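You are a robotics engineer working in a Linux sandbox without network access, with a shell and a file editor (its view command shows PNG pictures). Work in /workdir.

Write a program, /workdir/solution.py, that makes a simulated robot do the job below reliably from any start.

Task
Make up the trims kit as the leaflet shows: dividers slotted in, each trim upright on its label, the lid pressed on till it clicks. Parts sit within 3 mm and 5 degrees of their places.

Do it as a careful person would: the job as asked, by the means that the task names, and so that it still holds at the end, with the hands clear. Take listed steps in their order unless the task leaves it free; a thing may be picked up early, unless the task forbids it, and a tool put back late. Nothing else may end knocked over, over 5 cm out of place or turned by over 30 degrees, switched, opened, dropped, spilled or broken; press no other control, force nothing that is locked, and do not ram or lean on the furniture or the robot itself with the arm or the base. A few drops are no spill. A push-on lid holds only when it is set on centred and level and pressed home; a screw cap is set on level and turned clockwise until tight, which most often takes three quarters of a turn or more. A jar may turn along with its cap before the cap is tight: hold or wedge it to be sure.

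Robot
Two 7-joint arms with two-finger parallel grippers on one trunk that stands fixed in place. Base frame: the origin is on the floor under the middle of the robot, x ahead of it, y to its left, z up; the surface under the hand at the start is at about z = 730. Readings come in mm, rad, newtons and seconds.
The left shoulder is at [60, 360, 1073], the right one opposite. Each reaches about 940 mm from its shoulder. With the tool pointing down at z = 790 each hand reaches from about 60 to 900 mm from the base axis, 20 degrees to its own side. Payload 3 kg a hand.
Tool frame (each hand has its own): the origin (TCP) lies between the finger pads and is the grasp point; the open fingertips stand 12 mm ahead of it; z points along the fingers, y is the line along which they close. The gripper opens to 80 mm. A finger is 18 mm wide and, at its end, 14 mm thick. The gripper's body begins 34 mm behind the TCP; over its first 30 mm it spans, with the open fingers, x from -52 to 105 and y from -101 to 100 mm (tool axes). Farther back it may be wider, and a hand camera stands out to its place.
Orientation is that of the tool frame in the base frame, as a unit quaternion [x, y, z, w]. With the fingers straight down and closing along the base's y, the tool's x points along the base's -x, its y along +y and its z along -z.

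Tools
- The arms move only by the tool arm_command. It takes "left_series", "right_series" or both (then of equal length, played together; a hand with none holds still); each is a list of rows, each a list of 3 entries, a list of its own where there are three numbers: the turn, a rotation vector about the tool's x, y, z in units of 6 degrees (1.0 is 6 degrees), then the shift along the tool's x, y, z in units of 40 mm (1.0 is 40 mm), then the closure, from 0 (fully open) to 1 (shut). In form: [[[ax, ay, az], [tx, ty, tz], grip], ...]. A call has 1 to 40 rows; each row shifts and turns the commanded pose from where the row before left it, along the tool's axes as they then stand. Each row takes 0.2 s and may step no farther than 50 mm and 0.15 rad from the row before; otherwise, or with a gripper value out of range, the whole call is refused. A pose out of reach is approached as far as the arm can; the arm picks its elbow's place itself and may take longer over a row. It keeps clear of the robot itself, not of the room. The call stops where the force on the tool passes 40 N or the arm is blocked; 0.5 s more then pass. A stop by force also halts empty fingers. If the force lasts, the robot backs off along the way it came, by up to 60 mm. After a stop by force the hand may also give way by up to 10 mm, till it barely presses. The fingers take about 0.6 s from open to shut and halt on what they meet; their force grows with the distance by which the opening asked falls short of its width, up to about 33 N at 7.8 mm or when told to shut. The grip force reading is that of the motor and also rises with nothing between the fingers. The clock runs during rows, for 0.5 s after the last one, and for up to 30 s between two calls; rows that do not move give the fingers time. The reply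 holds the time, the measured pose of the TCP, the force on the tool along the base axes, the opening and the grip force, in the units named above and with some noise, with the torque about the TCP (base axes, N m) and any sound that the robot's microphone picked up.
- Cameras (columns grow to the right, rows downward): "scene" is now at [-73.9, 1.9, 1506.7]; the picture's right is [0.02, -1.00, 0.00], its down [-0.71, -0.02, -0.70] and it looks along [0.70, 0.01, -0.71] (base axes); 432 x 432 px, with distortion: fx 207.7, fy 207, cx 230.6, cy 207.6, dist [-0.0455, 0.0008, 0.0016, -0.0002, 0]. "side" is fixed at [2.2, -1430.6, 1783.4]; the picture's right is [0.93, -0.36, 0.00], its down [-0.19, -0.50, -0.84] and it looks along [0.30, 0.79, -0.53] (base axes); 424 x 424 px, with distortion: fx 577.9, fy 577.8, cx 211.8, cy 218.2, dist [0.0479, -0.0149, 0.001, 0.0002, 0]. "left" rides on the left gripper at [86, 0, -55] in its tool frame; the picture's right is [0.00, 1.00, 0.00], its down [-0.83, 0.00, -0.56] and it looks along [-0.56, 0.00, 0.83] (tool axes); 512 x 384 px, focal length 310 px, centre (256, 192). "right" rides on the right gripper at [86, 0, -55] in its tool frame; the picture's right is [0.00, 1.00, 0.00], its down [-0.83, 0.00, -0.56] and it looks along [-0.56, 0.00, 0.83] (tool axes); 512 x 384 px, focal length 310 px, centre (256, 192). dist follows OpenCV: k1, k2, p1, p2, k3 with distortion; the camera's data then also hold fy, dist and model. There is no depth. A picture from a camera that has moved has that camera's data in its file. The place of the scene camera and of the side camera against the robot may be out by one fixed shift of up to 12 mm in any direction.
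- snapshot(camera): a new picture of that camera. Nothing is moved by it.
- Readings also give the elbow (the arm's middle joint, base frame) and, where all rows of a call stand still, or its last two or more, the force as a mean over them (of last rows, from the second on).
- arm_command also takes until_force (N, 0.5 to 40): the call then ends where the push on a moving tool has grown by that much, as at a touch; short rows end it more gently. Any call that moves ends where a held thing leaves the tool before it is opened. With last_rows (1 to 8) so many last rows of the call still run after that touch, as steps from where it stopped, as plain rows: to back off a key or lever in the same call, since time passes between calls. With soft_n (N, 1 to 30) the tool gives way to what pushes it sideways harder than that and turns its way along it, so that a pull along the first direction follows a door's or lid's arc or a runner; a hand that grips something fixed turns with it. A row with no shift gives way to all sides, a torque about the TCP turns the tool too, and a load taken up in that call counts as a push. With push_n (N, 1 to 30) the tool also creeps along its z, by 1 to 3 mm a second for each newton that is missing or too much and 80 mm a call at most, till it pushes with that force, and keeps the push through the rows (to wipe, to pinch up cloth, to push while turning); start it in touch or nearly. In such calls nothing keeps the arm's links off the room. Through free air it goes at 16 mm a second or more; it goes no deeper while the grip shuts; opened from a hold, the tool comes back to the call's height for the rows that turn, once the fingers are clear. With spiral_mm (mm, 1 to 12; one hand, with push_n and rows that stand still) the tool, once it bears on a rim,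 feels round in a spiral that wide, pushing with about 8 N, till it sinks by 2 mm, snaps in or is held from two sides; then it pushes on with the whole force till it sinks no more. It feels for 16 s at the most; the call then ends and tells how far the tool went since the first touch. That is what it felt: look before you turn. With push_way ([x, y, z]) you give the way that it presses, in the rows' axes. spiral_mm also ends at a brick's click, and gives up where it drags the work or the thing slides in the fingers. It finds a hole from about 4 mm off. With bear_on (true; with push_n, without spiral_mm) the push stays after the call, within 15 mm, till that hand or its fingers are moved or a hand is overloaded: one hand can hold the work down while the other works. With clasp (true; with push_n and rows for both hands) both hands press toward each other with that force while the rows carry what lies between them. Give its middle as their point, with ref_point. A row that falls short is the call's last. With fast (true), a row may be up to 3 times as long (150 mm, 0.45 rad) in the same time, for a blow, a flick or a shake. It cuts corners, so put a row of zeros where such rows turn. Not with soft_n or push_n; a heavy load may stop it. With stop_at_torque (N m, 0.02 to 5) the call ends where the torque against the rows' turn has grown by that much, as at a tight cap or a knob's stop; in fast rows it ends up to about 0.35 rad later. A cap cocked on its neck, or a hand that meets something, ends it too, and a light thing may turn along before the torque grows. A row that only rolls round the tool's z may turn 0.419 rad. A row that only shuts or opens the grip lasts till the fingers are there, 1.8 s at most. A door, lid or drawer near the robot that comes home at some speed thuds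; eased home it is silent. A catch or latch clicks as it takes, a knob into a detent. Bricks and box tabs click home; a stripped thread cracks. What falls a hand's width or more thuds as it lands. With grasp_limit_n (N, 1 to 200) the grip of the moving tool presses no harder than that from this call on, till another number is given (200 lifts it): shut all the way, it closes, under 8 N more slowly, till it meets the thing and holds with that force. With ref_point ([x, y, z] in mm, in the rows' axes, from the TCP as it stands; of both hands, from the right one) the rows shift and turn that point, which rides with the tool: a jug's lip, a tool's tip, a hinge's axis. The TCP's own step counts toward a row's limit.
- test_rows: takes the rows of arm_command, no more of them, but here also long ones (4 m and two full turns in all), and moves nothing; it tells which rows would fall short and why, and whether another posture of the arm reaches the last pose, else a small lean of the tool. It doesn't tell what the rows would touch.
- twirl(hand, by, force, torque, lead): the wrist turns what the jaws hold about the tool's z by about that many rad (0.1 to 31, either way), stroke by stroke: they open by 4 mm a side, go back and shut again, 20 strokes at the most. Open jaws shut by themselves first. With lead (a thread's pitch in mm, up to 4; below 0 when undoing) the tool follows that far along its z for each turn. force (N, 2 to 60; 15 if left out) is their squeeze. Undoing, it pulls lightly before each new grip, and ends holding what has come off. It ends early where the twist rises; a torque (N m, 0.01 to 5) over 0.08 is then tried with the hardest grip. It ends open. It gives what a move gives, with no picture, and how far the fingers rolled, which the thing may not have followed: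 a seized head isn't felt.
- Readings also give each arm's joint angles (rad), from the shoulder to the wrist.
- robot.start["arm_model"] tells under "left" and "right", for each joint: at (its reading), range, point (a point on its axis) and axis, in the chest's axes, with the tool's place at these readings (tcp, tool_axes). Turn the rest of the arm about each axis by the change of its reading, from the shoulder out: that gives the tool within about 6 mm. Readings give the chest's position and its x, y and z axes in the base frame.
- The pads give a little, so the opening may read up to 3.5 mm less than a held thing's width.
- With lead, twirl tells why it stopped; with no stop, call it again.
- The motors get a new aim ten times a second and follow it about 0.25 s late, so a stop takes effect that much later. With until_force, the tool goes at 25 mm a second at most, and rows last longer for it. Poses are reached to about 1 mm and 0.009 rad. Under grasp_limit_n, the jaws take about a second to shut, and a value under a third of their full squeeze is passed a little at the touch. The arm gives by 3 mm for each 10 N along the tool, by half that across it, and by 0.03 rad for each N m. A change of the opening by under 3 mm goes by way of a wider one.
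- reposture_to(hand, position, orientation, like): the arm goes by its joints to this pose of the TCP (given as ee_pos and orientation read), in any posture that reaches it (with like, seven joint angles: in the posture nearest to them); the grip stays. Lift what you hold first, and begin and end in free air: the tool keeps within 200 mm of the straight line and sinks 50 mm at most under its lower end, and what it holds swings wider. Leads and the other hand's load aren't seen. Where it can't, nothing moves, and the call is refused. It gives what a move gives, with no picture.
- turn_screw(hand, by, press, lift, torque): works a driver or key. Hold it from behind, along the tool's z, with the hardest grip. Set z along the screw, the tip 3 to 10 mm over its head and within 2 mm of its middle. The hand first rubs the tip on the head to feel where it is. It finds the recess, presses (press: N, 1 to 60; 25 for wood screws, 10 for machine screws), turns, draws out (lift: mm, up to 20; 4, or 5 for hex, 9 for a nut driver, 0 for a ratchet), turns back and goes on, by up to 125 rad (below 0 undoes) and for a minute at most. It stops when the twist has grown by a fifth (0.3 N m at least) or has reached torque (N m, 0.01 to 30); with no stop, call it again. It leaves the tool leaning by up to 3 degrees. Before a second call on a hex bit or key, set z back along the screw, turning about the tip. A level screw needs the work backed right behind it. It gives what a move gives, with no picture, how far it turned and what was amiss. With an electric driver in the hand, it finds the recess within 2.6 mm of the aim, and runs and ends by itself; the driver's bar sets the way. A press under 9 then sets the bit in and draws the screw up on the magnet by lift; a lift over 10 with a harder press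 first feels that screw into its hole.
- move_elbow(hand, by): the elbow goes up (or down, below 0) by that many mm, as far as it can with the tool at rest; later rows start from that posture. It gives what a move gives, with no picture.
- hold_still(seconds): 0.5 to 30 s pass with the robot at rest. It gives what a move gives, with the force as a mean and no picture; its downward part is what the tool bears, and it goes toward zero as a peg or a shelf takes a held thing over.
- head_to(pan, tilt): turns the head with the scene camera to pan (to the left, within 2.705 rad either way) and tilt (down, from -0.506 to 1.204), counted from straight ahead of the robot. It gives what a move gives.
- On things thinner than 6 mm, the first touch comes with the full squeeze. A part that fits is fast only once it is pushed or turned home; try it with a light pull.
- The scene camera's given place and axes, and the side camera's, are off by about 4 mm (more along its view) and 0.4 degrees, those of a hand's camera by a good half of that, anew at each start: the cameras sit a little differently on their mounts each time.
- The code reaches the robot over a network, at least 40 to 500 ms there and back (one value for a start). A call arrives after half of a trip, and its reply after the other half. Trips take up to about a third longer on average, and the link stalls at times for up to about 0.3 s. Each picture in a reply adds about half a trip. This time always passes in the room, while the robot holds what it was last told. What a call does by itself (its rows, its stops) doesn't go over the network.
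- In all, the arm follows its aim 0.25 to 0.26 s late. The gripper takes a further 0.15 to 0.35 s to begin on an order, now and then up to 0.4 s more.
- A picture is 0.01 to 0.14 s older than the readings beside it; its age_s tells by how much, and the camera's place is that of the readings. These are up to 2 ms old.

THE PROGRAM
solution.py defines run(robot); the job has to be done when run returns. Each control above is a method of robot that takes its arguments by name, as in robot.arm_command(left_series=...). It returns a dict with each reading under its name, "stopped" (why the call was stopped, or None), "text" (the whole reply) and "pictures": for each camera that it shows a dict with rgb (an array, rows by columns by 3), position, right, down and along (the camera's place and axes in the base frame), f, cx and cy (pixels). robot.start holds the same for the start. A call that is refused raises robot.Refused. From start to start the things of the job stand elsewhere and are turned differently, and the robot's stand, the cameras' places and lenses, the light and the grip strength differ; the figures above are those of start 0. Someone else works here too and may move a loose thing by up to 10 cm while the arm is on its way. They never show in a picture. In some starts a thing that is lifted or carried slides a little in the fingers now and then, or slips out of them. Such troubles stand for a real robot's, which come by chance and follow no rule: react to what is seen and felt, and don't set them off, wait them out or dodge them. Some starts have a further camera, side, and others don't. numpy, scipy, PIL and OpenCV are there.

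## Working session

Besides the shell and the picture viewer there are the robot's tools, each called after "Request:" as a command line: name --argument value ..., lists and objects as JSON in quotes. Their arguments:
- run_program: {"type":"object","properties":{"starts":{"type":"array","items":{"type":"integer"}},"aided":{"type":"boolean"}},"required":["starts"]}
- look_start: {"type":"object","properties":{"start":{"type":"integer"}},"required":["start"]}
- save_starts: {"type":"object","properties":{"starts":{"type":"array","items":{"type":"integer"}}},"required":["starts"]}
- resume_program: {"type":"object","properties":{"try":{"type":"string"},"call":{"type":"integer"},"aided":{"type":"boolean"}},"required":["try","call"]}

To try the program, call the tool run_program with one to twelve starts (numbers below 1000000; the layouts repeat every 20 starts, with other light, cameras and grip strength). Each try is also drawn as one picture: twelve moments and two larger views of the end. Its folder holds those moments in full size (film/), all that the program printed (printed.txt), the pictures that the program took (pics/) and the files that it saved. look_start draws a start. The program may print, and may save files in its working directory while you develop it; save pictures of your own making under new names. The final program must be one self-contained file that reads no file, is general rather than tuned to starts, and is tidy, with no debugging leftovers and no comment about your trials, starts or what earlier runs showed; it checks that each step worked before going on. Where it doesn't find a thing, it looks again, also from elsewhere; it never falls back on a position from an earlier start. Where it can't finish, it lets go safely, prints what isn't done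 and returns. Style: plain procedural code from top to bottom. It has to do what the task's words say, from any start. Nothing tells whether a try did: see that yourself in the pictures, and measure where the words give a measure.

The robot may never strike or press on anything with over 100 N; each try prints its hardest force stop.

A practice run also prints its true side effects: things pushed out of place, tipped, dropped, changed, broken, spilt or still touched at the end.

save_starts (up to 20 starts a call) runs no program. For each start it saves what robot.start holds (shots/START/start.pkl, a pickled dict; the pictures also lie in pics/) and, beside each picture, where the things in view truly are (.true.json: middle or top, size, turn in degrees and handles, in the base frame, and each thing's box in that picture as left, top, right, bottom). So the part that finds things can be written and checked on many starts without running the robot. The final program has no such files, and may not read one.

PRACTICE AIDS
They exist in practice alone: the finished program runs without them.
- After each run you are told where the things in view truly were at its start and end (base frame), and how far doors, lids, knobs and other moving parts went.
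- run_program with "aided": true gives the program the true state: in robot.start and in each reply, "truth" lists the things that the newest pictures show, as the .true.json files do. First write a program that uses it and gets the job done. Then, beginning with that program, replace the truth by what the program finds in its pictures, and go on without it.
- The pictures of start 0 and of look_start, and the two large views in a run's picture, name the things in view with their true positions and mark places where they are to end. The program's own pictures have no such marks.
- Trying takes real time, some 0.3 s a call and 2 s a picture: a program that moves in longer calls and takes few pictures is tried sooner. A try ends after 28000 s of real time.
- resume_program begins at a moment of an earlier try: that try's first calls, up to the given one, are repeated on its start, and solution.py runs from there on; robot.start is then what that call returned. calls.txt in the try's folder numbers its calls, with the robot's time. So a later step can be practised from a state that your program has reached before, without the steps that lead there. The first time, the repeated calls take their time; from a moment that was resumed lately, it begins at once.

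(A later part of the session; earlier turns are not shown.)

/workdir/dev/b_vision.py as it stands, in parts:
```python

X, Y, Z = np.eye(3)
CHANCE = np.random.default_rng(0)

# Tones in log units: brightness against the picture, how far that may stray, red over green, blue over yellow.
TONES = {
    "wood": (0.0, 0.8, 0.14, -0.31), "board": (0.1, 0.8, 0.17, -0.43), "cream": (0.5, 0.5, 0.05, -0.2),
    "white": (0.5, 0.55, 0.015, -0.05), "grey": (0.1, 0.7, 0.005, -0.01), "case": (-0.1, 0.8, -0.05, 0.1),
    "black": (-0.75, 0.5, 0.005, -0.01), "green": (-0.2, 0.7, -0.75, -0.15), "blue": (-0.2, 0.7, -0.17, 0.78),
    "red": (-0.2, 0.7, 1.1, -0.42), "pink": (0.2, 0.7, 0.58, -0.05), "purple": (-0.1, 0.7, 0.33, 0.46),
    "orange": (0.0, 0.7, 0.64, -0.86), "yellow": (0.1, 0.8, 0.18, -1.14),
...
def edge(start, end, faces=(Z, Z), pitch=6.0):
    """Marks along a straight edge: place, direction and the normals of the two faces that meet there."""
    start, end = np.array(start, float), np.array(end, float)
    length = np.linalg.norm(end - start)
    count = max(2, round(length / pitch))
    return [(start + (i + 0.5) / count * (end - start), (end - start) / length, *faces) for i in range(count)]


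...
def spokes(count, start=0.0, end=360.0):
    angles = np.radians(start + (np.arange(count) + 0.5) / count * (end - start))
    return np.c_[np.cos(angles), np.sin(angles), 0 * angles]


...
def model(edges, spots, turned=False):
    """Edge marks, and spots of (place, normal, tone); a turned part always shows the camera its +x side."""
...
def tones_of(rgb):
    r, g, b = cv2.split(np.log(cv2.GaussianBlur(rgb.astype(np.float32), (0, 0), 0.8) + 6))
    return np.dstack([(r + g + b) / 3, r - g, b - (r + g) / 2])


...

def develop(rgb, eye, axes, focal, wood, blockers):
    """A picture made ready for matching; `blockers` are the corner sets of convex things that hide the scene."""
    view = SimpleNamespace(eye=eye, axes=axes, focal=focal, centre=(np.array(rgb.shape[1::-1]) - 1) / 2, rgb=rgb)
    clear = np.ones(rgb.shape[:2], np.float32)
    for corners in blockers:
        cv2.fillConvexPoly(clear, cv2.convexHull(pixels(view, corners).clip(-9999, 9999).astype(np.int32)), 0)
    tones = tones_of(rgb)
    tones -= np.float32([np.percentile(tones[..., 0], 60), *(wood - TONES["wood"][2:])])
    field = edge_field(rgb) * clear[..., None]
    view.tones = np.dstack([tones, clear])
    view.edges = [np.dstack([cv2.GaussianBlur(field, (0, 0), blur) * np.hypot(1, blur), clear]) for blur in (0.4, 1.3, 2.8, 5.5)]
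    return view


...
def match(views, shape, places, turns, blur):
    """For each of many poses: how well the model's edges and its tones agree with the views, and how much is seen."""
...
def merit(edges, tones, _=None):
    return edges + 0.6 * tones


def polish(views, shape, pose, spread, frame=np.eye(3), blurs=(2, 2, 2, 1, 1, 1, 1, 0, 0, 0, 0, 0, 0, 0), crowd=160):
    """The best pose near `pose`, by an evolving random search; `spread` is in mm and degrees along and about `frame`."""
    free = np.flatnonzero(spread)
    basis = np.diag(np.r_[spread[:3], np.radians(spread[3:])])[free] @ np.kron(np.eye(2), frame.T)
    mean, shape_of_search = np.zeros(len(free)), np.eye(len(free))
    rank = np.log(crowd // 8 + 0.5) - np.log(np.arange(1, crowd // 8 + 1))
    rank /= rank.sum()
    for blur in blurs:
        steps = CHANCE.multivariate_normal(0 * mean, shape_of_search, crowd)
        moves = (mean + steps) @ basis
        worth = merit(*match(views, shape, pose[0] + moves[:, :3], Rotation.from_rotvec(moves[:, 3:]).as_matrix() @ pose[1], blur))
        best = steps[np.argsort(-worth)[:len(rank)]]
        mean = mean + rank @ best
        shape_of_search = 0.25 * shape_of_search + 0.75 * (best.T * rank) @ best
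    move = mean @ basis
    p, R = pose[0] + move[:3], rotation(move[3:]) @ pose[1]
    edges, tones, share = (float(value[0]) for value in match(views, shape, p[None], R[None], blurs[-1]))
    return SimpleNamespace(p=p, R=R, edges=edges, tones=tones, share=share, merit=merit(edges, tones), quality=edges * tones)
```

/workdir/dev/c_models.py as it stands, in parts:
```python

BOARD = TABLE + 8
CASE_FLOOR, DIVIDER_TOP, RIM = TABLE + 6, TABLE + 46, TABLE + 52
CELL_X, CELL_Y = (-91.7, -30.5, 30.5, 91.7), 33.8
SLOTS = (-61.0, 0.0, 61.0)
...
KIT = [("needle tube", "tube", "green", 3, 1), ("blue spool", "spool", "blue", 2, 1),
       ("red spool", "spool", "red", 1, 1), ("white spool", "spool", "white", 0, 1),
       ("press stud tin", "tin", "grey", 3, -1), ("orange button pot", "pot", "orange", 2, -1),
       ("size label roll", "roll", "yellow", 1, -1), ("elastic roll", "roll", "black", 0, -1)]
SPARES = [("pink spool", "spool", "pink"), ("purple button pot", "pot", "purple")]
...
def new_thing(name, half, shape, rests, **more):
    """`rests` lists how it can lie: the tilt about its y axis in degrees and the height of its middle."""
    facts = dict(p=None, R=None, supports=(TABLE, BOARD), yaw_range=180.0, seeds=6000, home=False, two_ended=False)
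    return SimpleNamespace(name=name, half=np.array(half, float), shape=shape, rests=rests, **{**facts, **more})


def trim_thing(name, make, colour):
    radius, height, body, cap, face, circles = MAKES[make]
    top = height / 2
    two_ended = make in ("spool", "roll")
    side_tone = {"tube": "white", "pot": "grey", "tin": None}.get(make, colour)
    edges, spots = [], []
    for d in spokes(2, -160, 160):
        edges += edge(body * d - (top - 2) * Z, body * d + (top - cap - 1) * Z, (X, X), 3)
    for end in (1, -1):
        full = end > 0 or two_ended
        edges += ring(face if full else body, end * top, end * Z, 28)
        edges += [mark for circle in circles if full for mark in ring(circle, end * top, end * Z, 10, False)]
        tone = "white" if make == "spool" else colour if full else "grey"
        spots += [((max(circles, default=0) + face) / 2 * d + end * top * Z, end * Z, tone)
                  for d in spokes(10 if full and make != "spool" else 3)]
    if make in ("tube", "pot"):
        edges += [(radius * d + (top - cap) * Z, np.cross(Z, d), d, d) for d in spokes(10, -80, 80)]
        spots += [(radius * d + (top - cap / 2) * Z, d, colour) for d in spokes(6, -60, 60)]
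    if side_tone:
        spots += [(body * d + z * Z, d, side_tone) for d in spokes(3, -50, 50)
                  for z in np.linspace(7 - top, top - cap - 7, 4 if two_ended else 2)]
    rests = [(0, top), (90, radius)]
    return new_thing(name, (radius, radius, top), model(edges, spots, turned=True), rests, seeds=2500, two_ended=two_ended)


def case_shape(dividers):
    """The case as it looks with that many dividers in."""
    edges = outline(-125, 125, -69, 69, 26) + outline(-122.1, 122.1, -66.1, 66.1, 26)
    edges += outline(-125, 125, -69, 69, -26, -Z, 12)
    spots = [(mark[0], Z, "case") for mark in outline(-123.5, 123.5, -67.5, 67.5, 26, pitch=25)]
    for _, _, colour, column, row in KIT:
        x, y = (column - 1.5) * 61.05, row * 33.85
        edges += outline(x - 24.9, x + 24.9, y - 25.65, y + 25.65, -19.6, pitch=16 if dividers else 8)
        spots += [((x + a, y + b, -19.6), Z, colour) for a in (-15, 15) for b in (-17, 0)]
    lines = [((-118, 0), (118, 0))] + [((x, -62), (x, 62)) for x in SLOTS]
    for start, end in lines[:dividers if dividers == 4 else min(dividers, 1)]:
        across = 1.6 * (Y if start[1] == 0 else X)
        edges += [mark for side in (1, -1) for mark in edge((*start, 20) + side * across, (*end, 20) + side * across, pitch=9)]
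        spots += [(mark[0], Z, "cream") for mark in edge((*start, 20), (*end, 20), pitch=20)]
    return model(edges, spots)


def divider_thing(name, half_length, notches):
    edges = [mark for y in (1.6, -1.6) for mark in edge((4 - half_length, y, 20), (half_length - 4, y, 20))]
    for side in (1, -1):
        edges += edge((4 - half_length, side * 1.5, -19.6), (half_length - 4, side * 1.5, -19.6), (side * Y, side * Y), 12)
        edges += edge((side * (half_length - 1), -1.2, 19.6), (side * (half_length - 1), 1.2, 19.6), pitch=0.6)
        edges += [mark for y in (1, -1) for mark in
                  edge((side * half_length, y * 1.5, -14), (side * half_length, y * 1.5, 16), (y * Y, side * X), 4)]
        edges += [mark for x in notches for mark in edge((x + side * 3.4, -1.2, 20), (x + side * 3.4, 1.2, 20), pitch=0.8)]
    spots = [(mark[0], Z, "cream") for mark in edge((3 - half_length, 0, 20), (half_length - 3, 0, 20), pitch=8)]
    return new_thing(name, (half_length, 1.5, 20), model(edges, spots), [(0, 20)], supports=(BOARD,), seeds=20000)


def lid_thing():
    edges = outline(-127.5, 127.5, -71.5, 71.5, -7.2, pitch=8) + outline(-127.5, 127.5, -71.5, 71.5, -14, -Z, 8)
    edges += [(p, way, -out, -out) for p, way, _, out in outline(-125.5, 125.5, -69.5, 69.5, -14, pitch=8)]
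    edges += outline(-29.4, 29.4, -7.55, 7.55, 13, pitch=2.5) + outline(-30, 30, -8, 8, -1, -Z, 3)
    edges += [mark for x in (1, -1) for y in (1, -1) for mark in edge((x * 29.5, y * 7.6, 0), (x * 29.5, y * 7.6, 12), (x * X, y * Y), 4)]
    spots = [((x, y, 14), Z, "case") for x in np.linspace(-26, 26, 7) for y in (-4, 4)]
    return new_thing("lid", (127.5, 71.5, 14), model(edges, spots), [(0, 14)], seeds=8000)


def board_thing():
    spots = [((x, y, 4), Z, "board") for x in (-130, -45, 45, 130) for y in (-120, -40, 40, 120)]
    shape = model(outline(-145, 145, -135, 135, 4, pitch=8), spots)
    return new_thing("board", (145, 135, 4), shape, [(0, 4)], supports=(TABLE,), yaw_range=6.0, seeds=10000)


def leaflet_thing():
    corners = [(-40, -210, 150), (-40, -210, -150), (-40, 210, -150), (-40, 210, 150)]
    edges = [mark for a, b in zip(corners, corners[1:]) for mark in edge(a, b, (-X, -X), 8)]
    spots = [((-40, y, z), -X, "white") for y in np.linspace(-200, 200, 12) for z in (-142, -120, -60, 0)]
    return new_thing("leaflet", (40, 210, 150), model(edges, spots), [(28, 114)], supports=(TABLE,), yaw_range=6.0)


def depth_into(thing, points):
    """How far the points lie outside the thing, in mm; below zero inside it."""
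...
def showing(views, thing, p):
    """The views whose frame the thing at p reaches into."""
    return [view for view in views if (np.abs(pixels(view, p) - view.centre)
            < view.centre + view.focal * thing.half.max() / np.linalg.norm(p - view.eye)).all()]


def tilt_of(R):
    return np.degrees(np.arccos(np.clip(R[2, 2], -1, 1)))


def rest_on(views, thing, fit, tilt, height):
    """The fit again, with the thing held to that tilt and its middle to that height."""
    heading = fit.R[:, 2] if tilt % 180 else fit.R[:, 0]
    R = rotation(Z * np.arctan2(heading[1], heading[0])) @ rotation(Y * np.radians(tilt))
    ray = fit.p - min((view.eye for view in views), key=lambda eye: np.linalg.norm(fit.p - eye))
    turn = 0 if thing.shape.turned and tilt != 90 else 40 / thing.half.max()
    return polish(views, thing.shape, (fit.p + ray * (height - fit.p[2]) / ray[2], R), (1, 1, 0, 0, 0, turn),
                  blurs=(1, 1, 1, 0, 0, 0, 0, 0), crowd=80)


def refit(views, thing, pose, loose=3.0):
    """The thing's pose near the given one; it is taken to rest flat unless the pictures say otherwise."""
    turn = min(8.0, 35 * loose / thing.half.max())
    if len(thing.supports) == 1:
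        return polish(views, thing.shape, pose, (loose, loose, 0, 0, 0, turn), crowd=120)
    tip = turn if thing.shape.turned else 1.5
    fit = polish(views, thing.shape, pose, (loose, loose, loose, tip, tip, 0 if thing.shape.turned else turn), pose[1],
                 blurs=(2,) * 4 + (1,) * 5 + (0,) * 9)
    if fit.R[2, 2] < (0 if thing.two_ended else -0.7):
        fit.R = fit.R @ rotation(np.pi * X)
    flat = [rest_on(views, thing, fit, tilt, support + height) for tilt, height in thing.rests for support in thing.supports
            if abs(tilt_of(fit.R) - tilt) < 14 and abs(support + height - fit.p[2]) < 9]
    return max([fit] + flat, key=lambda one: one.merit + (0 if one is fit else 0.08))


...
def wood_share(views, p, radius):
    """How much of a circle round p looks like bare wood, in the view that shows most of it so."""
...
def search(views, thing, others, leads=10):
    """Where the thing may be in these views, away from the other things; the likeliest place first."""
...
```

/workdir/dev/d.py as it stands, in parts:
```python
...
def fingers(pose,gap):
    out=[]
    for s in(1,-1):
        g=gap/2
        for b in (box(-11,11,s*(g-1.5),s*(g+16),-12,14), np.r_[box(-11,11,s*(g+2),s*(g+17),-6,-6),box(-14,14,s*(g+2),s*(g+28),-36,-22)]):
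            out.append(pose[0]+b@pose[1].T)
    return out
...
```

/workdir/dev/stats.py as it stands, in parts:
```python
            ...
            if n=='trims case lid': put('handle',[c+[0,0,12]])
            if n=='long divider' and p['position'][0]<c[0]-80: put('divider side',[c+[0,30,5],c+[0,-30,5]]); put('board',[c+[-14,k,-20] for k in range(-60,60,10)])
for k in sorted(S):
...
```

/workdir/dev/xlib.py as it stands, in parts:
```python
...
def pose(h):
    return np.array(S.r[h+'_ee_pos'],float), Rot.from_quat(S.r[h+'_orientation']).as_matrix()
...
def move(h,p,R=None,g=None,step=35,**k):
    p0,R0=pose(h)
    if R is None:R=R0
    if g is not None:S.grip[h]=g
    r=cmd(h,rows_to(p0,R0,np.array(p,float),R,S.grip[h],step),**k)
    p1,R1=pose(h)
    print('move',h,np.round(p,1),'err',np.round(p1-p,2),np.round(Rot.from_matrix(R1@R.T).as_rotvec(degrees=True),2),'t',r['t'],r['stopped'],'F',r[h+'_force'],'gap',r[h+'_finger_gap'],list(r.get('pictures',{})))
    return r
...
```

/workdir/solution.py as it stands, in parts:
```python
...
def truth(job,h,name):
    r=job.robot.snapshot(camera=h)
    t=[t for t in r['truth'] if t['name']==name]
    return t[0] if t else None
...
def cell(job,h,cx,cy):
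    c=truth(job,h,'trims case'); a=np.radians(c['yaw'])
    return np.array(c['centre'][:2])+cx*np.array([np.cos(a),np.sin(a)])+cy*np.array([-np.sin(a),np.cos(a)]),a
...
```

```bash
cd /workdir && mkdir -p src && cp dev/b_vision.py src/2_vision.py && cp dev/c_models.py src/3_models.py && cat > src/1_motion.py <<'EOF'
"""Make up the trims kit: slot the dividers in, stand each trim on its label and press the lid on."""
from types import SimpleNamespace

import cv2
import numpy as np
from scipy.optimize import least_squares
from scipy.spatial.transform import Rotation

# Lengths are in mm. A pose is a place and a 3 x 3 rotation, in the base frame unless said otherwise.
X, Y, Z = np.eye(3)
CHANCE = np.random.default_rng(0)
TABLE = 730.0
HANDS = ("left", "right")
SIDE = {"left": 1, "right": -1}
TIP = 12.5
DOWN = np.diag([-1.0, 1.0, -1.0])
CAMERA_PLACE = np.array([86.0, 0.0, -55.0])
CAMERA_AXES = np.array([[0, 1, 0], [-0.8262, 0, -0.5634], [-0.5634, 0, 0.8262]])


class Mishap(Exception):
    """A step went wrong; it may be tried again."""


# ---------------------------------------------------------------- moving the arms

def rotation(vector):
    return Rotation.from_rotvec(vector).as_matrix()


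def rotvec(R):
    return Rotation.from_matrix(R).as_rotvec()


def turned(axis, degrees):
    return rotation(np.multiply.outer(np.radians(degrees), axis))


def degrees_between(R, other):
    return np.degrees(np.arccos(np.clip(((R * other).sum(axis=(-2, -1)) - 1) / 2, -1, 1)))


def attitude(yaw, lean=(0.0, 0.0)):
    """The tool pointing down, turned about the vertical and then leant about a level axis; in radians."""
    return rotation([lean[0], lean[1], 0]) @ rotation(yaw * Z) @ DOWN


def yaw_and_lean(R):
    up = -R[..., 2]
    lean = np.cross(Z, up) / np.sinc(np.arccos(up[..., 2:].clip(-1, 1)) / np.pi)
    flat = rotation(-lean) @ R @ DOWN
    return np.arctan2(flat[..., 1, 0], flat[..., 0, 0]), lean[..., :2]


def shoulder(hand):
    return np.array([60.0, 360.0 * SIDE[hand], 1073.0])


def easy_yaw(hand, p):
    """The yaw that leaves the wrist in the middle of its travel."""
    out = p - shoulder(hand)
    return np.arctan2(out[..., 1], out[..., 0]) - SIDE[hand] * np.pi / 4


def twist(hand, p, R):
    return (yaw_and_lean(R)[0] - easy_yaw(hand, p) + np.pi) % (2 * np.pi) - np.pi


def within_reach(hand, p, R, spare=0.0):
    back = shoulder(hand) - p + 207 * R[..., 2]
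    along = (back * R[..., 2]).sum(axis=-1)
    stretch = np.hypot(np.sqrt((back ** 2).sum(axis=-1) - along ** 2) - 88, along)
    return (stretch < 706 - spare) & (stretch > 240) & (np.abs(twist(hand, p, R)) < np.radians(146))


def tool(job, hand):
    return np.array(job.reply[hand + "_ee_pos"], float), Rotation.from_quat(job.reply[hand + "_orientation"]).as_matrix()


def gap_of(job, hand):
    return job.reply[hand + "_finger_gap"]


def line(hand, start, goal, step=35.0, turn=0.135):
    """Poses along a straight line, easing in and out, that turn the wrist the way that it has room to go."""
    (yaw0, lean0), (yaw1, lean1) = ((easy_yaw(hand, p) + twist(hand, p, R), yaw_and_lean(R)[1]) for p, R in (start, goal))
    shift = goal[0] - start[0]
    count = int(max(np.linalg.norm(shift) / step, np.hypot(yaw1 - yaw0, 1.1 * np.linalg.norm(lean1 - lean0)) / turn)) + 1
    shares = np.r_[0.4, np.ones(count), 0.5, 0.15] if count > 2 else np.ones(count)
    return [(start[0] + s * shift, attitude(yaw0 + s * (yaw1 - yaw0), lean0 + s * (lean1 - lean0)))
            for s in np.cumsum(shares) / shares.sum()]


def rows_for(job, hand, poses):
    return [[(np.degrees(rotvec(R0.T @ R1)) / 6).tolist(), (R0.T @ (p1 - p0) / 40).tolist(), job.grip[hand]]
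            for (p0, R0), (p1, R1) in zip([tool(job, hand)] + poses, poses)]


def play(job, paths, **options):
    """Run each hand along its poses. False if a touch that was asked for ended the move."""
    series = {hand: rows_for(job, hand, poses) for hand, poses in paths.items()}
    count = max(len(rows) for rows in series.values())
    for hand, rows in series.items():
        rows += [[[0, 0, 0], [0, 0, 0], job.grip[hand]]] * (count - len(rows))
    for first in range(0, count, 40):
        job.reply = job.robot.arm_command(**{hand + "_series": rows[first:first + 40] for hand, rows in series.items()}, **options)
        check_load(job)
        if job.reply["stopped"] and "until_force" in options:
            return False
        if job.reply["stopped"]:
            raise Mishap(job.reply["stopped"])
    return True


def check_load(job):
    """Notice when the fingers have lost what they held; it is then looked for below the hand."""
    load = job.load
    if load and gap_of(job, load.hand) < 0.5 * load.thing.width:
        job.load = None
        load.thing.p = np.r_[tool(job, load.hand)[0][:2], TABLE + load.thing.half[2]]
        load.thing.lost = True
        raise Mishap(f"the {load.thing.name} slipped out of the fingers")


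def glide(job, hand, p, R, step=25.0, **options):
    return play(job, {hand: line(hand, tool(job, hand), (p, R), step)}, **options)


def shift(job, hand, by, step=20.0, **options):
    p, R = tool(job, hand)
    return glide(job, hand, p + by, R, step, **options)


def steer(job, hand, p, R, **options):
    """Go to a near pose and take out what the arm is then still off by."""
    for _ in range(4):
        here = tool(job, hand)
        if np.linalg.norm(p - here[0]) < 0.45 and degrees_between(R, here[1]) < 0.25:
            break
        if not glide(job, hand, p, R, 5.0 if options else 15.0, **options):
            return False
    return True


def set_gap(job, hand, gap):
    grip = float(np.clip(1 - gap / 80, 0, 1))
    if grip != job.grip[hand]:
        job.grip[hand] = grip
        play(job, {hand: [tool(job, hand)]})


def arm_can(job, hand, poses):
    """Ask the robot whether the hand can go through these poses from where it is."""
    path = [step for a, b in zip([tool(job, hand)] + poses, poses) for step in line(hand, a, b, 400.0, 1.2)]
    return "fall short" not in job.robot.test_rows(**{hand + "_series": rows_for(job, hand, path)})["text"]
EOF
cat > src/4_room.py <<'EOF'


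# ---------------------------------------------------------------- keeping clear of things

def block(x0, x1, y0, y1, z0, z1, pitch=1000.0):
    """Points on the surface of a box; just its corners unless a pitch is given."""
    spans = ((x0, x1), (y0, y1), (z0, z1))
    grid = np.stack(np.meshgrid(*(np.linspace(a, b, 2 + int(abs(b - a) / pitch)) for a, b in spans)), axis=-1).reshape(-1, 3)
    return grid[(grid[:, :, None] == np.array(spans)).any(axis=(1, 2))]


def finger_blocks(gap, margin=0.0, pitch=1000.0):
    parts = ((9, 14.3, -5, TIP), (10, 21, -16, -5), (12, 26, -34, -16))
    return [block(-half - margin, half + margin, side * (gap / 2 - margin / 2), side * (gap / 2 + thick + margin),
                  back, front + margin, pitch) for half, thick, back, front in parts for side in (1, -1)]


BODY = np.concatenate([block(-22, 22, -101, 101, -50, -34, 14), block(-32, 32, -103, 103, -100, -50, 22),
                       block(-52, -28, -17, 17, -80, -44, 13), block(70, 107, -22, 22, -85, -46, 13),
                       block(30, 70, -20, 20, -85, -56, 20), block(-48, 48, -48, 48, -250, -100, 45)])


def hand_points(gap, load=None):
    """Points on the hand and on what it holds, in the tool frame."""
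    parts = [BODY, *finger_blocks(gap, pitch=8.0)]
    if load:
        (a, b, c) = load.thing.half
        parts.append(load.p + block(-a, a, -b, b, -c, c, max(a, b) / 5 + 6) @ load.R.T)
    return np.concatenate(parts)


def standing_about(job, *but):
    """The things whose place is known, other than these and the one in the hand."""
    left_out = (*but, job.load and job.load.thing)
    return [thing for thing in job.things if thing.p is not None and not thing.lost and all(thing is not one for one in left_out)]


def clearance(things, points, places, turns):
    """For each tool pose, how far the points stay from the table and the things."""
    world = (places[:, None] + points @ turns.transpose(0, 2, 1)).astype(np.float32)
    room = world[..., 2].min(axis=1) - TABLE
    for thing in things:
        near = np.flatnonzero(depth_into(thing, places) < 260)
        low = world[near, :, 2].min(axis=0, initial=np.inf) < thing.p[2] + np.abs(thing.R[2]) @ thing.half + 45
        if low.any():
            room[near] = np.minimum(room[near], depth_into(thing, world[near][:, low]).min(axis=1))
    return room


def travel(job, hand, p, R):
    """Go up, across above everything and down to the pose; the other hand gets out of the way first."""
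    other = HANDS[hand == "left"]
    if job.busy == other:
        park(job, other)
    job.busy = hand
    start = tool(job, hand)
    load = job.load if job.load and job.load.hand == hand else None
    points = hand_points(gap_of(job, hand), load)
    for height in range(835, 1000, 25):
        over_start, over_goal = (np.r_[place[:2], max(height, place[2])] for place in (start[0], p))
        across = line(hand, (over_start, start[1]), (over_goal, R), 32.0 if load else 44.0)
        places, turns = (np.array(column) for column in zip(*across))
        lowest = (places[:, 2:] + turns[:, 2] @ points.T).min()
        if lowest > RIM + 12 and clearance(standing_about(job), points, places, turns).min() > 12:
            break
    up = line(hand, start, (over_start, start[1]), 25.0) if over_start[2] > start[0][2] else []
    down = line(hand, (over_goal, R), (p, R), 25.0) if over_goal[2] > p[2] else []
    play(job, {hand: up + across + down})


def park(job, hand):
    job.busy = hand
    travel(job, hand, np.array([420.0, 520.0 * SIDE[hand], 970.0]), DOWN)
    job.busy = None


# ---------------------------------------------------------------- looking

def aim_view(job, view):
    """Give the view its camera's place, from the tool's pose and the camera's mount as far as it is known."""
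    (p, R), mount = view.tool, job.mount[view.hand]
    view.eye = p + R @ (CAMERA_PLACE + mount[:3])
    view.axes = CAMERA_AXES @ (R @ rotation(np.radians(mount[3:]))).T
    return view


def photograph(job, hand):
    picture = job.robot.snapshot(camera=hand)["pictures"][hand]
    rgb = np.asarray(picture["rgb"])
    return aim_view(job, SimpleNamespace(hand=hand, rgb=rgb, focal=picture["f"], centre=(np.array(rgb.shape[1::-1]) - 1) / 2,
                                         tool=tool(job, hand), gap=gap_of(job, hand)))


def prepare(job, view, hide_load=True):
    """Make the picture ready for matching, without the fingers and, if so asked, what they hold."""
    blockers = finger_blocks(view.gap, 2.5)
    if hide_load and job.load and job.load.hand == view.hand:
        blockers += [job.load.p + corners @ job.load.R.T for corners in job.load.thing.opaque]
    return develop(view, job.wood[view.hand], [view.tool[0] + corners @ view.tool[1].T for corners in blockers])


def look(job, hand):
    return prepare(job, photograph(job, hand))


def survey(job):
    """Pictures of the whole table from both hands."""
    if job.busy:
        park(job, job.busy)
    views = []
    for x, pitch, right_y, left_y in ((420, 15, -480, 160), (420, 15, -160, 480), (560, 10, 0, 570),
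                                      (560, 10, -320, 280), (710, 0, -480, 160), (710, 0, -160, 480)):
        goals = {hand: (np.array([x, y, 985.0]), turned(Y, pitch) @ DOWN) for hand, y in zip(HANDS, (left_y, right_y))}
        play(job, {hand: line(hand, tool(job, hand), goal, 44.0) for hand, goal in goals.items()})
        views += [photograph(job, hand) for hand in HANDS]
    play(job, {hand: line(hand, tool(job, hand), (np.array([420.0, 520.0 * SIDE[hand], 970.0]), DOWN), 44.0) for hand in HANDS})
    for hand in HANDS:
        middles = [tones_of(view.rgb)[60:260, 60:450, 1:].reshape(-1, 2) for view in views if view.hand == hand]
        job.wood.setdefault(hand, np.median(np.concatenate(middles), axis=0))
    job.survey = [prepare(job, view) for view in views]
    return job.survey


def look_at(job, hand, target, distance, wrist=0.0):
    """A picture of the target from about that far and fairly high up, with the wrist turned by about so many degrees."""
    leans = np.radians([(a, b) for a in range(-36, 37, 9) for b in range(-36, 37, 9) if np.hypot(a, b) < 42])
    options = [(attitude(easy_yaw(hand, target) + np.radians(wrist * share), lean), distance + more,
                (1 - share) * 90 + np.degrees(np.linalg.norm(lean)) * 0.6 + more / 4)
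               for lean in leans for share in (1, 0.6, 0) for more in (0, 50, 110)]
    turns, distances, cost = (np.array(column) for column in zip(*options))
    sight = turns @ CAMERA_AXES[2]
    places = target - sight * distances[:, None] - turns @ CAMERA_PLACE
    cost += np.maximum(15, np.degrees(np.arccos(-sight[:, 2])))
    usable = np.flatnonzero(within_reach(hand, places, turns, 10) & (places[:, 2] > RIM + 55) & (places[:, 2] < 1030))
    points = hand_points(gap_of(job, hand), job.load if job.load and job.load.hand == hand else None)
    for i in usable[np.argsort(cost[usable])][:40]:
        if clearance(standing_about(job), points, places[i:i + 1], turns[i:i + 1])[0] > 30 and arm_can(job, hand, [(places[i], turns[i])]):
            travel(job, hand, places[i], turns[i])
            return [look(job, hand)]
    return []


def convincing(job, views, thing, fit):
    """Whether the fit is good, and no trim of the same make has tones that suit it better."""
    rivals = [match(views, other.shape, fit.p[None], fit.R[None], 0)[1][0] for other in job.things
              if other is not thing and other.shape.turned and np.array_equal(other.half, thing.half)]
    return fit.edges > 0.36 and fit.tones > max([0.22] + rivals) and fit.share > 0.12


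def recognise(job, thing, views):
    """Bring the thing's pose up to date from these views, wherever it is in them; False if it isn't there."""
    fits = []
    near = showing(views, thing, thing.p) if thing.p is not None and not thing.lost else []
    if near:
        fits = [fit for fit in [refit(near, thing, (thing.p, thing.R))] if convincing(job, near, thing, fit)]
    if not fits or np.linalg.norm(fits[0].p - thing.p) > (6 if thing.shape.turned else 2.5):
        others = [other for other in standing_about(job, thing) if (other.name == "board") == (thing.name == "board")
                  and not other.home and (other is not job.case or not thing.home)]
        fits += [fit for fit in search(views, thing, others) if convincing(job, showing(views, thing, fit.p), thing, fit)]
    if fits:
        best = max(fits, key=lambda fit: fit.quality)
        thing.p, thing.R, thing.lost = best.p, best.R, False
    return bool(fits)


def find_again(job, hand, thing):
    """Look for a thing that isn't where it was: from above its last place, then all over the table."""
    thing.lost = True
    for wrist in (0, 100, -100) if thing.p is not None else ():
        if recognise(job, thing, look_at(job, hand, thing.p, 310, wrist)):
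            return
    if not recognise(job, thing, survey(job)):
        raise Mishap(f"the {thing.name} is nowhere to be seen")


def calibrate(job):
    """Work out how each camera sits on its hand, from how the case appears from several sides."""
    case, views = job.case, list(job.survey)
    for _ in range(3):
        for hand in HANDS:
            for wrist in (100, 0, -100):
                views += look_at(job, hand, case.p - 20 * Z, 220, wrist * SIDE[hand])
        sights = []
        for view in showing(views, case, case.p):
            fit = polish([view], case.shape, (case.p, case.R), (3.5, 3.5, 3, 0.4, 0.4, 0.8), blurs=(3, 3) + (2,) * 4 + (1,) * 4 + (0,) * 12)
            if fit.share > 0.5 and fit.edges > 0.55:
                sights.append((view, view.axes @ (fit.p - view.eye), view.axes @ fit.R, fit.share * 220 / np.linalg.norm(fit.p - view.eye)))

        def misfit(unknowns):
            job.mount = dict(zip(HANDS, unknowns[:12].reshape(2, 6)))
            p, R = case.p + np.r_[unknowns[12:14], 0], turned(Z, unknowns[14]) @ case.R
            errors = [0.2 * unknowns[:12] / np.tile(np.repeat([2.5, 0.25], 3), 2)]
            for view, seen_p, seen_R, weight in sights:
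                aim_view(job, view)
                errors += [weight * (view.eye + seen_p @ view.axes - p), weight * np.degrees(rotvec(view.axes.T @ seen_R @ R.T)) * (1, 1, 2)]
            return np.concatenate(errors)

        solved = least_squares(misfit, np.zeros(15)).x
        errors = misfit(solved)
        counts = [sum(view.hand == hand and not any(view is old for old in job.survey) for view, *_ in sights) for hand in HANDS]
        if np.abs(errors).max() < 1.0 and min(counts) >= 1 and sum(counts) >= 4:
            case.p, case.R = case.p + np.r_[solved[12:14], 0], turned(Z, solved[14]) @ case.R
            for view in job.survey:
                aim_view(job, view)
            return
        job.mount = {hand: np.zeros(6) for hand in HANDS}
        find_again(job, job.busy, case)
        views = []
    raise Mishap("the cameras could not be checked against the case")


def take_stock(job):
    """Find the case, check the cameras on it, and then find everything else, the plainest things first."""
    survey(job)
    if not recognise(job, job.case, job.survey):
        find_again(job, "right", job.case)
    recognise(job, job.leaflet, job.survey)
    calibrate(job)
    for thing in job.things:
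        if thing is not job.case:
            recognise(job, thing, job.survey)
EOF
cat > src/5_handling.py <<'EOF'


# ---------------------------------------------------------------- picking up and putting down

HOVER = 55.0


def in_case(job, x, y, z):
    return np.r_[(job.case.p + job.case.R @ (x, y, 0))[:2], z]


def best_plan(job, options, hands, ignore=None, load=None):
    """The cheapest option that a hand can reach, from a hover behind it, without touching anything."""
    if not options:
        return None
    places, turns, gaps, cost = (np.array([getattr(option, key) for option in options]) for key in ("p", "R", "gap", "cost"))
    reach = np.array([[hand in option.hands for option in options] & within_reach(hand, places, turns)
                      & within_reach(hand, places - HOVER * turns[..., 2], turns) for hand in hands])
    room = np.zeros(len(options))
    for gap in np.unique(gaps):
        some = np.flatnonzero((gaps == gap) & reach.any(axis=0))
        room[some] = clearance(standing_about(job, ignore), hand_points(gap), places[some], turns[some])
    cost = np.array([cost - 2 * room.clip(0, 14) + 0.06 * degrees_between(turns, tool(job, hand)[1]) + 12 * (hand != job.busy)
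                     + 4 * np.abs(twist(hand, places, turns)) + 15 * ~within_reach(hand, places, turns, 20) for hand in hands])
    cost[~(reach & (room > 2))] = np.inf
    for _ in range(12):
        h, i = np.unravel_index(cost.argmin(), cost.shape)
        if np.isinf(cost[h, i]):
            break
        if arm_can(job, hands[h], [(places[i] - HOVER * turns[i][:, 2], turns[i]), (places[i], turns[i])]):
            options[i].hand = hands[h]
            return options[i]
        cost[h, (degrees_between(turns, turns[i]) < 12) & (np.linalg.norm(places - places[i], axis=1) < 70)] = np.inf
    return None


def option(p, R, gap, cost=0.0, hands=HANDS, **more):
    return SimpleNamespace(p=p, R=R, gap=gap, cost=cost, hands=hands, **more)


def hover_over(job, thing, grasps):
    """Choose a grasp and hover behind it until a fresh look finds the thing where that grasp expects it."""
    last = None
    for _ in range(7):
        if thing.lost or thing.p is None:
            find_again(job, min(HANDS, key=lambda hand: 0 if thing.p is None else np.linalg.norm(thing.p - shoulder(hand))), thing)
            last = None
        plan = best_plan(job, grasps(job, thing), HANDS, ignore=thing)
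        if not plan:
            thing.lost = True
            raise Mishap(f"no hand can get at the {thing.name}")
        if last and last.hand == plan.hand and np.linalg.norm(plan.p - last.p) < 14 and degrees_between(plan.R, last.R) < 20:
            return plan
        travel(job, plan.hand, plan.p - HOVER * plan.R[:, 2], plan.R)
        set_gap(job, plan.hand, plan.gap)
        thing.lost = not recognise(job, thing, [look(job, plan.hand)])
        last = plan
    raise Mishap(f"the {thing.name} could not be pinned down")


def pick_up(job, thing, grasps):
    """Take the thing and lift it; job.load then tells how it sits in the hand."""
    plan = hover_over(job, thing, grasps)
    hand, back = plan.hand, -HOVER * plan.R[:, 2]
    set_gap(job, hand, plan.gap)
    glide(job, hand, plan.p + 0.65 * back, plan.R)
    if not steer(job, hand, plan.p, plan.R, until_force=4) and np.linalg.norm(tool(job, hand)[0] - plan.p) > 2.5:
        shift(job, hand, back)
        raise Mishap(f"the fingers met something on the way to the {thing.name}")
    set_gap(job, hand, 0)
    if not max(0.5 * thing.width, thing.width - 4.5) < gap_of(job, hand) < thing.width + 2:
        set_gap(job, hand, plan.gap)
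        shift(job, hand, back)
        raise Mishap(f"the fingers did not close on the {thing.name}")
    p, R = tool(job, hand)
    held_R = R.T @ (thing.R @ turned(X, 180) if getattr(plan, "other_end", False) else thing.R)
    pitch = turned(Y, np.degrees(np.arctan2(-held_R[0, 2], -held_R[2, 2])))
    square = pitch @ DOWN @ turned(Z, 180 * (held_R[1, 1] < 0))
    job.load = SimpleNamespace(hand=hand, thing=thing, p=R.T @ (thing.p - p) * (1, 0, 1), R=square, plan=plan)
    shift(job, hand, 12 * Z, 4.0)
    return plan


def feel_load(job, view):
    """Measure from the picture how the load really sits between the fingers, since it may have slid."""
    load = job.load
    p, R = view.tool
    bare = prepare(job, view, hide_load=False)
    fits = []
    for loose in (1.0, 3.0):
        spread = (1.5 * loose, 0.3, 1.5 * loose, 0, loose * min(2.5, 70 / load.thing.half.max()), 0)
        fits.append(polish([bare], load.thing.shape, (p + R @ load.p, R @ load.R), spread, R))
    fit = max(fits, key=lambda one: one.merit + 0.03 * (one is fits[0]))
    if fit.edges > 0.3:
        load.p, load.R = R.T @ (fit.p - p), R.T @ fit.R


def let_go(job, gap):
    """Open the fingers, note where the thing is left and draw back along the tool."""
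    load, job.load = job.load, None
    p, R = tool(job, load.hand)
    load.thing.p, load.thing.R = p + R @ load.p, R @ load.R
    set_gap(job, load.hand, gap)
    start = tool(job, load.hand)
    clear, hover = ((start[0] - far * R[:, 2], R) for far in (21, HOVER))
    play(job, {load.hand: line(load.hand, start, clear, 6.0) + line(load.hand, clear, hover, 20.0)})


def put_back(job):
    """Set the load down where it was taken from."""
    plan = job.load.plan
    travel(job, plan.hand, plan.p + 45 * Z, plan.R)
    glide(job, plan.hand, plan.p - Z, plan.R, 5.0, until_force=4)
    let_go(job, plan.gap)


def hover_over_case(job, tool_poses):
    """Carry the load over the case until a fresh look finds the case unmoved; then the tool pose to aim for."""
    load = job.load
    for _ in range(5):
        poses = [pose for pose in tool_poses() if within_reach(load.hand, *pose)]
        if not poses:
            put_back(job)
            raise Mishap("the case has got out of reach")
        p, R = min(poses, key=lambda pose: abs(twist(load.hand, *pose) - 0.5 * twist(load.hand, *tool(job, load.hand))))
        lowest = (hand_points(gap_of(job, load.hand), load) @ R[2]).min()
        travel(job, load.hand, np.r_[p[:2], RIM + 12 - lowest], R)
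        view = photograph(job, load.hand)
        feel_load(job, view)
        if not recognise(job, job.case, [prepare(job, view)]):
            find_again(job, load.hand, job.case)
            continue
        aim = min(tool_poses(), key=lambda pose: degrees_between(pose[1], R))
        if np.linalg.norm((aim[0] - p)[:2]) < 10 and degrees_between(aim[1], R) < 5:
            return aim
    raise Mishap("the case could not be pinned down")


def poses_to_set(job, x, y, z, yaw):
    """The two tool poses that put the load level at that place of the case, either way round."""
    turns = [job.case.R @ turned(Z, yaw + half_turn) @ job.load.R.T for half_turn in (0, 180)]
    return [(in_case(job, x, y, z) - R @ job.load.p, R) for R in turns]


def fingertips_onto(job, hand, top, force):
    """Bring the shut fingers straight down on a point until they push with that force; the height where they stop."""
    turns = [job.case.R @ turned(Z, yaw) @ DOWN for yaw in (0, 90, 180, 270)]
    R = min(turns, key=lambda R: degrees_between(R, tool(job, hand)[1]) + 360 * ~within_reach(hand, top + TIP * Z, R))
    travel(job, hand, np.r_[top[:2], RIM + 45], R)
    set_gap(job, hand, 0)
    steer(job, hand, np.r_[top[:2], max(top[2], DIVIDER_TOP) + TIP + 9], R)
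    glide(job, hand, top + (TIP - 4) * Z, R, 3.0, until_force=force)
    return tool(job, hand)[0][2] - TIP
EOF
cat > src/6_job.py <<'EOF'


# ---------------------------------------------------------------- the case

def case_in_reach(job, offset, spare):
    """Whether, with the case shifted so, some hand reaches every cell, and the hand by the rack every slot."""
    def reaches(hand, x, y, spare):
        p = in_case(job, x, y, DIVIDER_TOP) + offset
        return within_reach(hand, p, attitude(easy_yaw(hand, p)), spare)

    fitter = "left" if job.lid.p is not None and job.lid.p[1] > 0 else "right"
    return (all(reaches(fitter, x, y, spare) for x in SLOTS for y in (-15, 15))
            and all(any(reaches(hand, x, y, spare) for hand in HANDS) for x in CELL_X for y in (-CELL_Y, CELL_Y)))


def rim_grasps(job, case):
    places = [(x, y, 0) for x in (-91, -30, 30, 91) for y in (-67.5, 67.5)] + [(x, y, 90) for x in (-123.5, 123.5) for y in (-33, 33)]
    return [option(in_case(job, x, y, RIM + TIP - 6), case.R @ turned(Z, yaw + half_turn) @ DOWN, 18.0, np.hypot(x, y) / 8)
            for x, y, yaw in places for half_turn in (0, 180)]


def draw_case_near(job):
    """If part of the case is out of reach, slide it closer by its rim, the shortest way that is free."""
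    case = job.case
    if case_in_reach(job, np.zeros(3), 4):
        return
    plan = hover_over(job, case, rim_grasps)
    skirt = case.p + block(-125, 125, -69, 69, -22, -10, 10) @ case.R.T
    others = [other for other in standing_about(job, case) if not other.home]
    allowed = [min(8.0, depth_into(other, skirt).min() - 0.5) for other in others]
    for offset in sorted((np.array([x, y, 0.0]) for x in range(-200, 1, 10) for y in range(-200, 201, 10)), key=np.linalg.norm):
        swept = skirt + np.linspace(0, 1, 15)[:, None, None] * offset
        if (case_in_reach(job, offset, 18) and within_reach(plan.hand, plan.p + offset, plan.R)
                and all(depth_into(other, swept).min() > least for other, least in zip(others, allowed))):
            break
    else:
        raise Mishap("the case is out of reach and there is no free way to slide it closer")
    if glide(job, plan.hand, plan.p, plan.R, 5.0, until_force=4):
        set_gap(job, plan.hand, 0)
        if gap_of(job, plan.hand) > 1.5:
            shift(job, plan.hand, offset, 5.0, until_force=7)
            case.p = case.p + (tool(job, plan.hand)[0] - plan.p) * (1, 1, 0)
    set_gap(job, plan.hand, plan.gap)
    shift(job, plan.hand, HOVER * Z)
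    if not recognise(job, case, [look(job, plan.hand)]):
        find_again(job, plan.hand, case)
    if not case_in_reach(job, np.zeros(3), 4):
        raise Mishap("the case did not come along")


# ---------------------------------------------------------------- the dividers

def divider_grasps(job, divider):
    """From above and a little off the middle, so that the fingers miss the divider that it crosses."""
    turns = [divider.R @ turned(Z, half_turn) @ DOWN for half_turn in (0, 180)]
    hands = [hand for hand in HANDS if within_reach(hand, job.case.p, attitude(easy_yaw(hand, job.case.p)))]
    return [option(divider.p + 15 * Z - 15 * R[:, 0], R, gap, 18 - gap, hands) for R in turns for gap in (17.0, 11.0)]


def slot_divider(job, divider):
    x, yaw = divider.slot
    if not job.load:
        draw_case_near(job)
        pick_up(job, divider, divider_grasps)
    hand = job.load.hand
    for along in (0, 0, 3, -3, 6, -6):
        p, R = hover_over_case(job, lambda: poses_to_set(job, x, 0, CASE_FLOOR + 20, yaw))
        p = p + along * np.cross(R[:, 1], -Z)
        steer(job, hand, p + (RIM + 4 - CASE_FLOOR) * Z, R)
        shift(job, hand, -(RIM + 10 - CASE_FLOOR) * Z, 5.0, until_force=9)
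        proud = tool(job, hand)[0][2] - p[2]
        if proud < 24:
            break
    else:
        raise Mishap(f"the {divider.name} does not go into its slot")
    let_go(job, 12)
    divider.home = True
    job.case.shape = case_shape([one.slot for one in job.dividers if one.home])
    if abs(proud) > 1.5:
        press_divider(job, hand, divider)
    return True


def press_divider(job, hand, divider):
    """Press a divider down near both ends and feel whether its top is then at the right height."""
    x, yaw = divider.slot
    for _ in range(2):
        heights = [fingertips_onto(job, hand, in_case(job, x + along * (yaw == 0), along * (yaw != 0), DIVIDER_TOP), 10)
                   for along in (0.6 * divider.half[0], -0.6 * divider.half[0])]
        shift(job, hand, 40 * Z)
        if np.abs(np.array(heights) - DIVIDER_TOP).max() < 1.5:
            return
    job.faults.append(f"the {divider.name} is not right down in its slot")


# ---------------------------------------------------------------- the trims

# The fingers fit a cell only at this angle to its sides, and only down to this height round the widest trims.
CELL_ANGLE = 39.5
LOWEST_TIP = CASE_FLOOR + 28.5


def cell_of(job, trim, z):
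    return in_case(job, CELL_X[trim.cell[0]], CELL_Y * trim.cell[1], z)


def cell_turns(job):
    return [job.case.R @ turned(Z, yaw + half_turn) @ DOWN for yaw in (CELL_ANGLE, -CELL_ANGLE) for half_turn in (0, 180)]


def lowest_tip(trim):
    return LOWEST_TIP - (17 - trim.half[0]) * 0.7


def hands_for_cell(job, trim):
    return [hand for hand in HANDS if any(within_reach(hand, cell_of(job, trim, DIVIDER_TOP), R) for R in cell_turns(job))]


def trim_grasps(job, trim):
    """Grasps by the top that can go straight into the cell, and deeper or slanted ones for a stop on the way."""
    radius, _, top = trim.half
    upright = tilt_of(trim.R) < 1
    placers = hands_for_cell(job, trim)
    lap = max(6.5, CASE_FLOOR + 2 * top - lowest_tip(trim))
    axis = trim.R[:, 2]
    level = turned(Z, 0 if upright else np.degrees(np.arctan2(axis[1], axis[0]))) @ turned(Y, tilt_of(trim.R))
    options = []
    for other_end in (False, True) if trim.two_ended and tilt_of(trim.R) > 60 else (False,):
        frame = level @ turned(X, 180 * other_end)
        for spin in turned(Z, np.arange(0, 360, 15.0)):
            for slant in (0, 10, -10, 20, -20, 30, -30, 38, -38, 45, -45, 60, -60, 75, -75, 90, -90, 105, -105, 120, -120):
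                R = frame @ spin @ DOWN @ turned(Y, -slant)
                if R[2, 2] > -0.6 or abs(R[2, 1]) > (0.4 if tilt_of(trim.R) < 60 else 0.1):
                    continue
                cost = 100 + 100 * (abs(slant) > 45) + 0.4 * tilt_of(-R) + 0.4 * abs(slant) + 40 * abs(R[2, 1])
                for gap, cramp in ((2 * radius + 18, 0), (2 * radius + 9, 14)):
                    options += [option(trim.p + (top - 11) * frame[:, 2] - back * R[:, 2], R, gap, cost + cramp + back,
                                       other_end=other_end, direct=False) for back in (0, 4, 8)]
                    if upright and slant == 0:
                        options.append(option(trim.p + (top - lap + TIP) * Z, R, gap, cramp, placers, direct=True))
    return options


def free_spots(job, trim):
    """Bare places on the table within easy reach of a hand that can fill the trim's cell."""
    spots = np.array([(x, y, TABLE + 10) for x in range(370, 700, 30) for y in range(-390, 421, 30)])
    room = np.min([depth_into(other, spots) for other in standing_about(job)], axis=0)
    easy = np.any([np.linalg.norm((spots - shoulder(hand))[:, :2], axis=1) < 680 for hand in hands_for_cell(job, trim)], axis=0)
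    cost = 0.1 * np.linalg.norm(spots - job.case.p, axis=1) + 0.03 * np.linalg.norm(spots - tool(job, job.load.hand)[0], axis=1) - room.clip(0, 90)
    ranked = [(spots[i], cost[i]) for i in np.argsort(cost) if easy[i] and room[i] > 35]
    return [(spot, cost) for spot, cost in ranked[:70] if min(wood_share(job.survey, spot, radius) for radius in (15, 45)) > 0.75]


def ways_to_set_down(job, trim, spots):
    """Tool poses that stand the held trim on a spot, or else lay it with its top toward the robot."""
    load = job.load
    slant = np.degrees(np.arctan2(-load.R[0, 2], -load.R[2, 2]))
    options = []
    for tilt, extra in ((0, 0), (4, 8), (8, 16), (12, 28), (16, 45), (90, 150)):
        pitch = slant - np.sign(slant) * tilt
        for yaw in range(0, 360, 30) if abs(pitch) < 52 and (tilt <= abs(slant) or tilt == 90) else ():
            R = turned(Z, yaw) @ DOWN @ turned(Y, -pitch)
            axis = R @ load.R[:, 2]
            height = TABLE + abs(axis[2]) * trim.half[2] + np.hypot(*axis[:2]) * trim.half[0]
            facing = 40 * axis[0] if tilt == 90 else 25 * -R[0, 2]
            options += [option(np.r_[spot[:2], height] - R @ load.p, R, 2 * trim.half[0] + 20, cost + extra + facing, spot=spot)
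                        for spot, cost in spots]
    return options


def set_down(job, trim):
    """Put the held trim on a free spot, upright if the grasp allows, so that it can be taken up afresh."""
    hand = job.load.hand
    shift(job, hand, 40 * Z)
    feel_load(job, photograph(job, hand))
    spots = free_spots(job, trim)
    for _ in range(4):
        plan = best_plan(job, ways_to_set_down(job, trim, [one for one in spots if within_reach(
            hand, one[0], attitude(easy_yaw(hand, one[0])), 30)][:12]), [hand])
        if not plan:
            break
        travel(job, hand, plan.p + 60 * Z, plan.R)
        view = photograph(job, hand)
        feel_load(job, view)
        if wood_share([prepare(job, view)], plan.spot, 28) > 0.7:
            glide(job, hand, plan.p + 12 * Z, plan.R)
            glide(job, hand, plan.p - 5 * Z, plan.R, 2.5, until_force=2.5)
            return let_go(job, plan.gap)
        spots = [one for one in spots if np.linalg.norm(one[0] - plan.spot) > 70]
    put_back(job)
    raise Mishap(f"there is no room to set the {trim.name} down")


def lower_into_cell(job, trim):
    """Stand the held trim on its label; False, with the trim still held, if it sits too badly in the fingers."""
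    load, hand = job.load, job.load.hand
    p, R = hover_over_case(job, lambda: [(cell_of(job, trim, DIVIDER_TOP), R) for R in cell_turns(job)])
    foot = R @ (load.p - trim.half[2] * load.R[:, 2])
    height = max(CASE_FLOOR + 0.7 - foot[2], lowest_tip(trim) + TIP)
    if tilt_of(R @ load.R) > 7 or np.linalg.norm(foot[:2]) > 4 or height + foot[2] > CASE_FLOOR + 11:
        return False
    leeway = 1.0 + 0.7 * (17 - trim.half[0])
    p = np.r_[p[:2] - foot[:2] * min(1.0, leeway / np.linalg.norm(foot[:2])), height]
    steer(job, hand, np.r_[p[:2], max(height, RIM + TIP) + 4], R, until_force=3)
    steer(job, hand, p, R, until_force=3)
    if tool(job, hand)[0][2] + foot[2] > CASE_FLOOR + 12:
        shift(job, hand, 45 * Z, 8.0)
        raise Mishap(f"the {trim.name} met something on the way into its cell")
    let_go(job, max(gap_of(job, hand) + 3.3, 2 * trim.half[0] + 1.2 + leeway))
    trim.home = True
    return True


def off_label(job, trim, views):
    """How far the trim stands from the middle of its label, or None if it isn't seen upright in its cell."""
    middle = cell_of(job, trim, CASE_FLOOR + trim.half[2])
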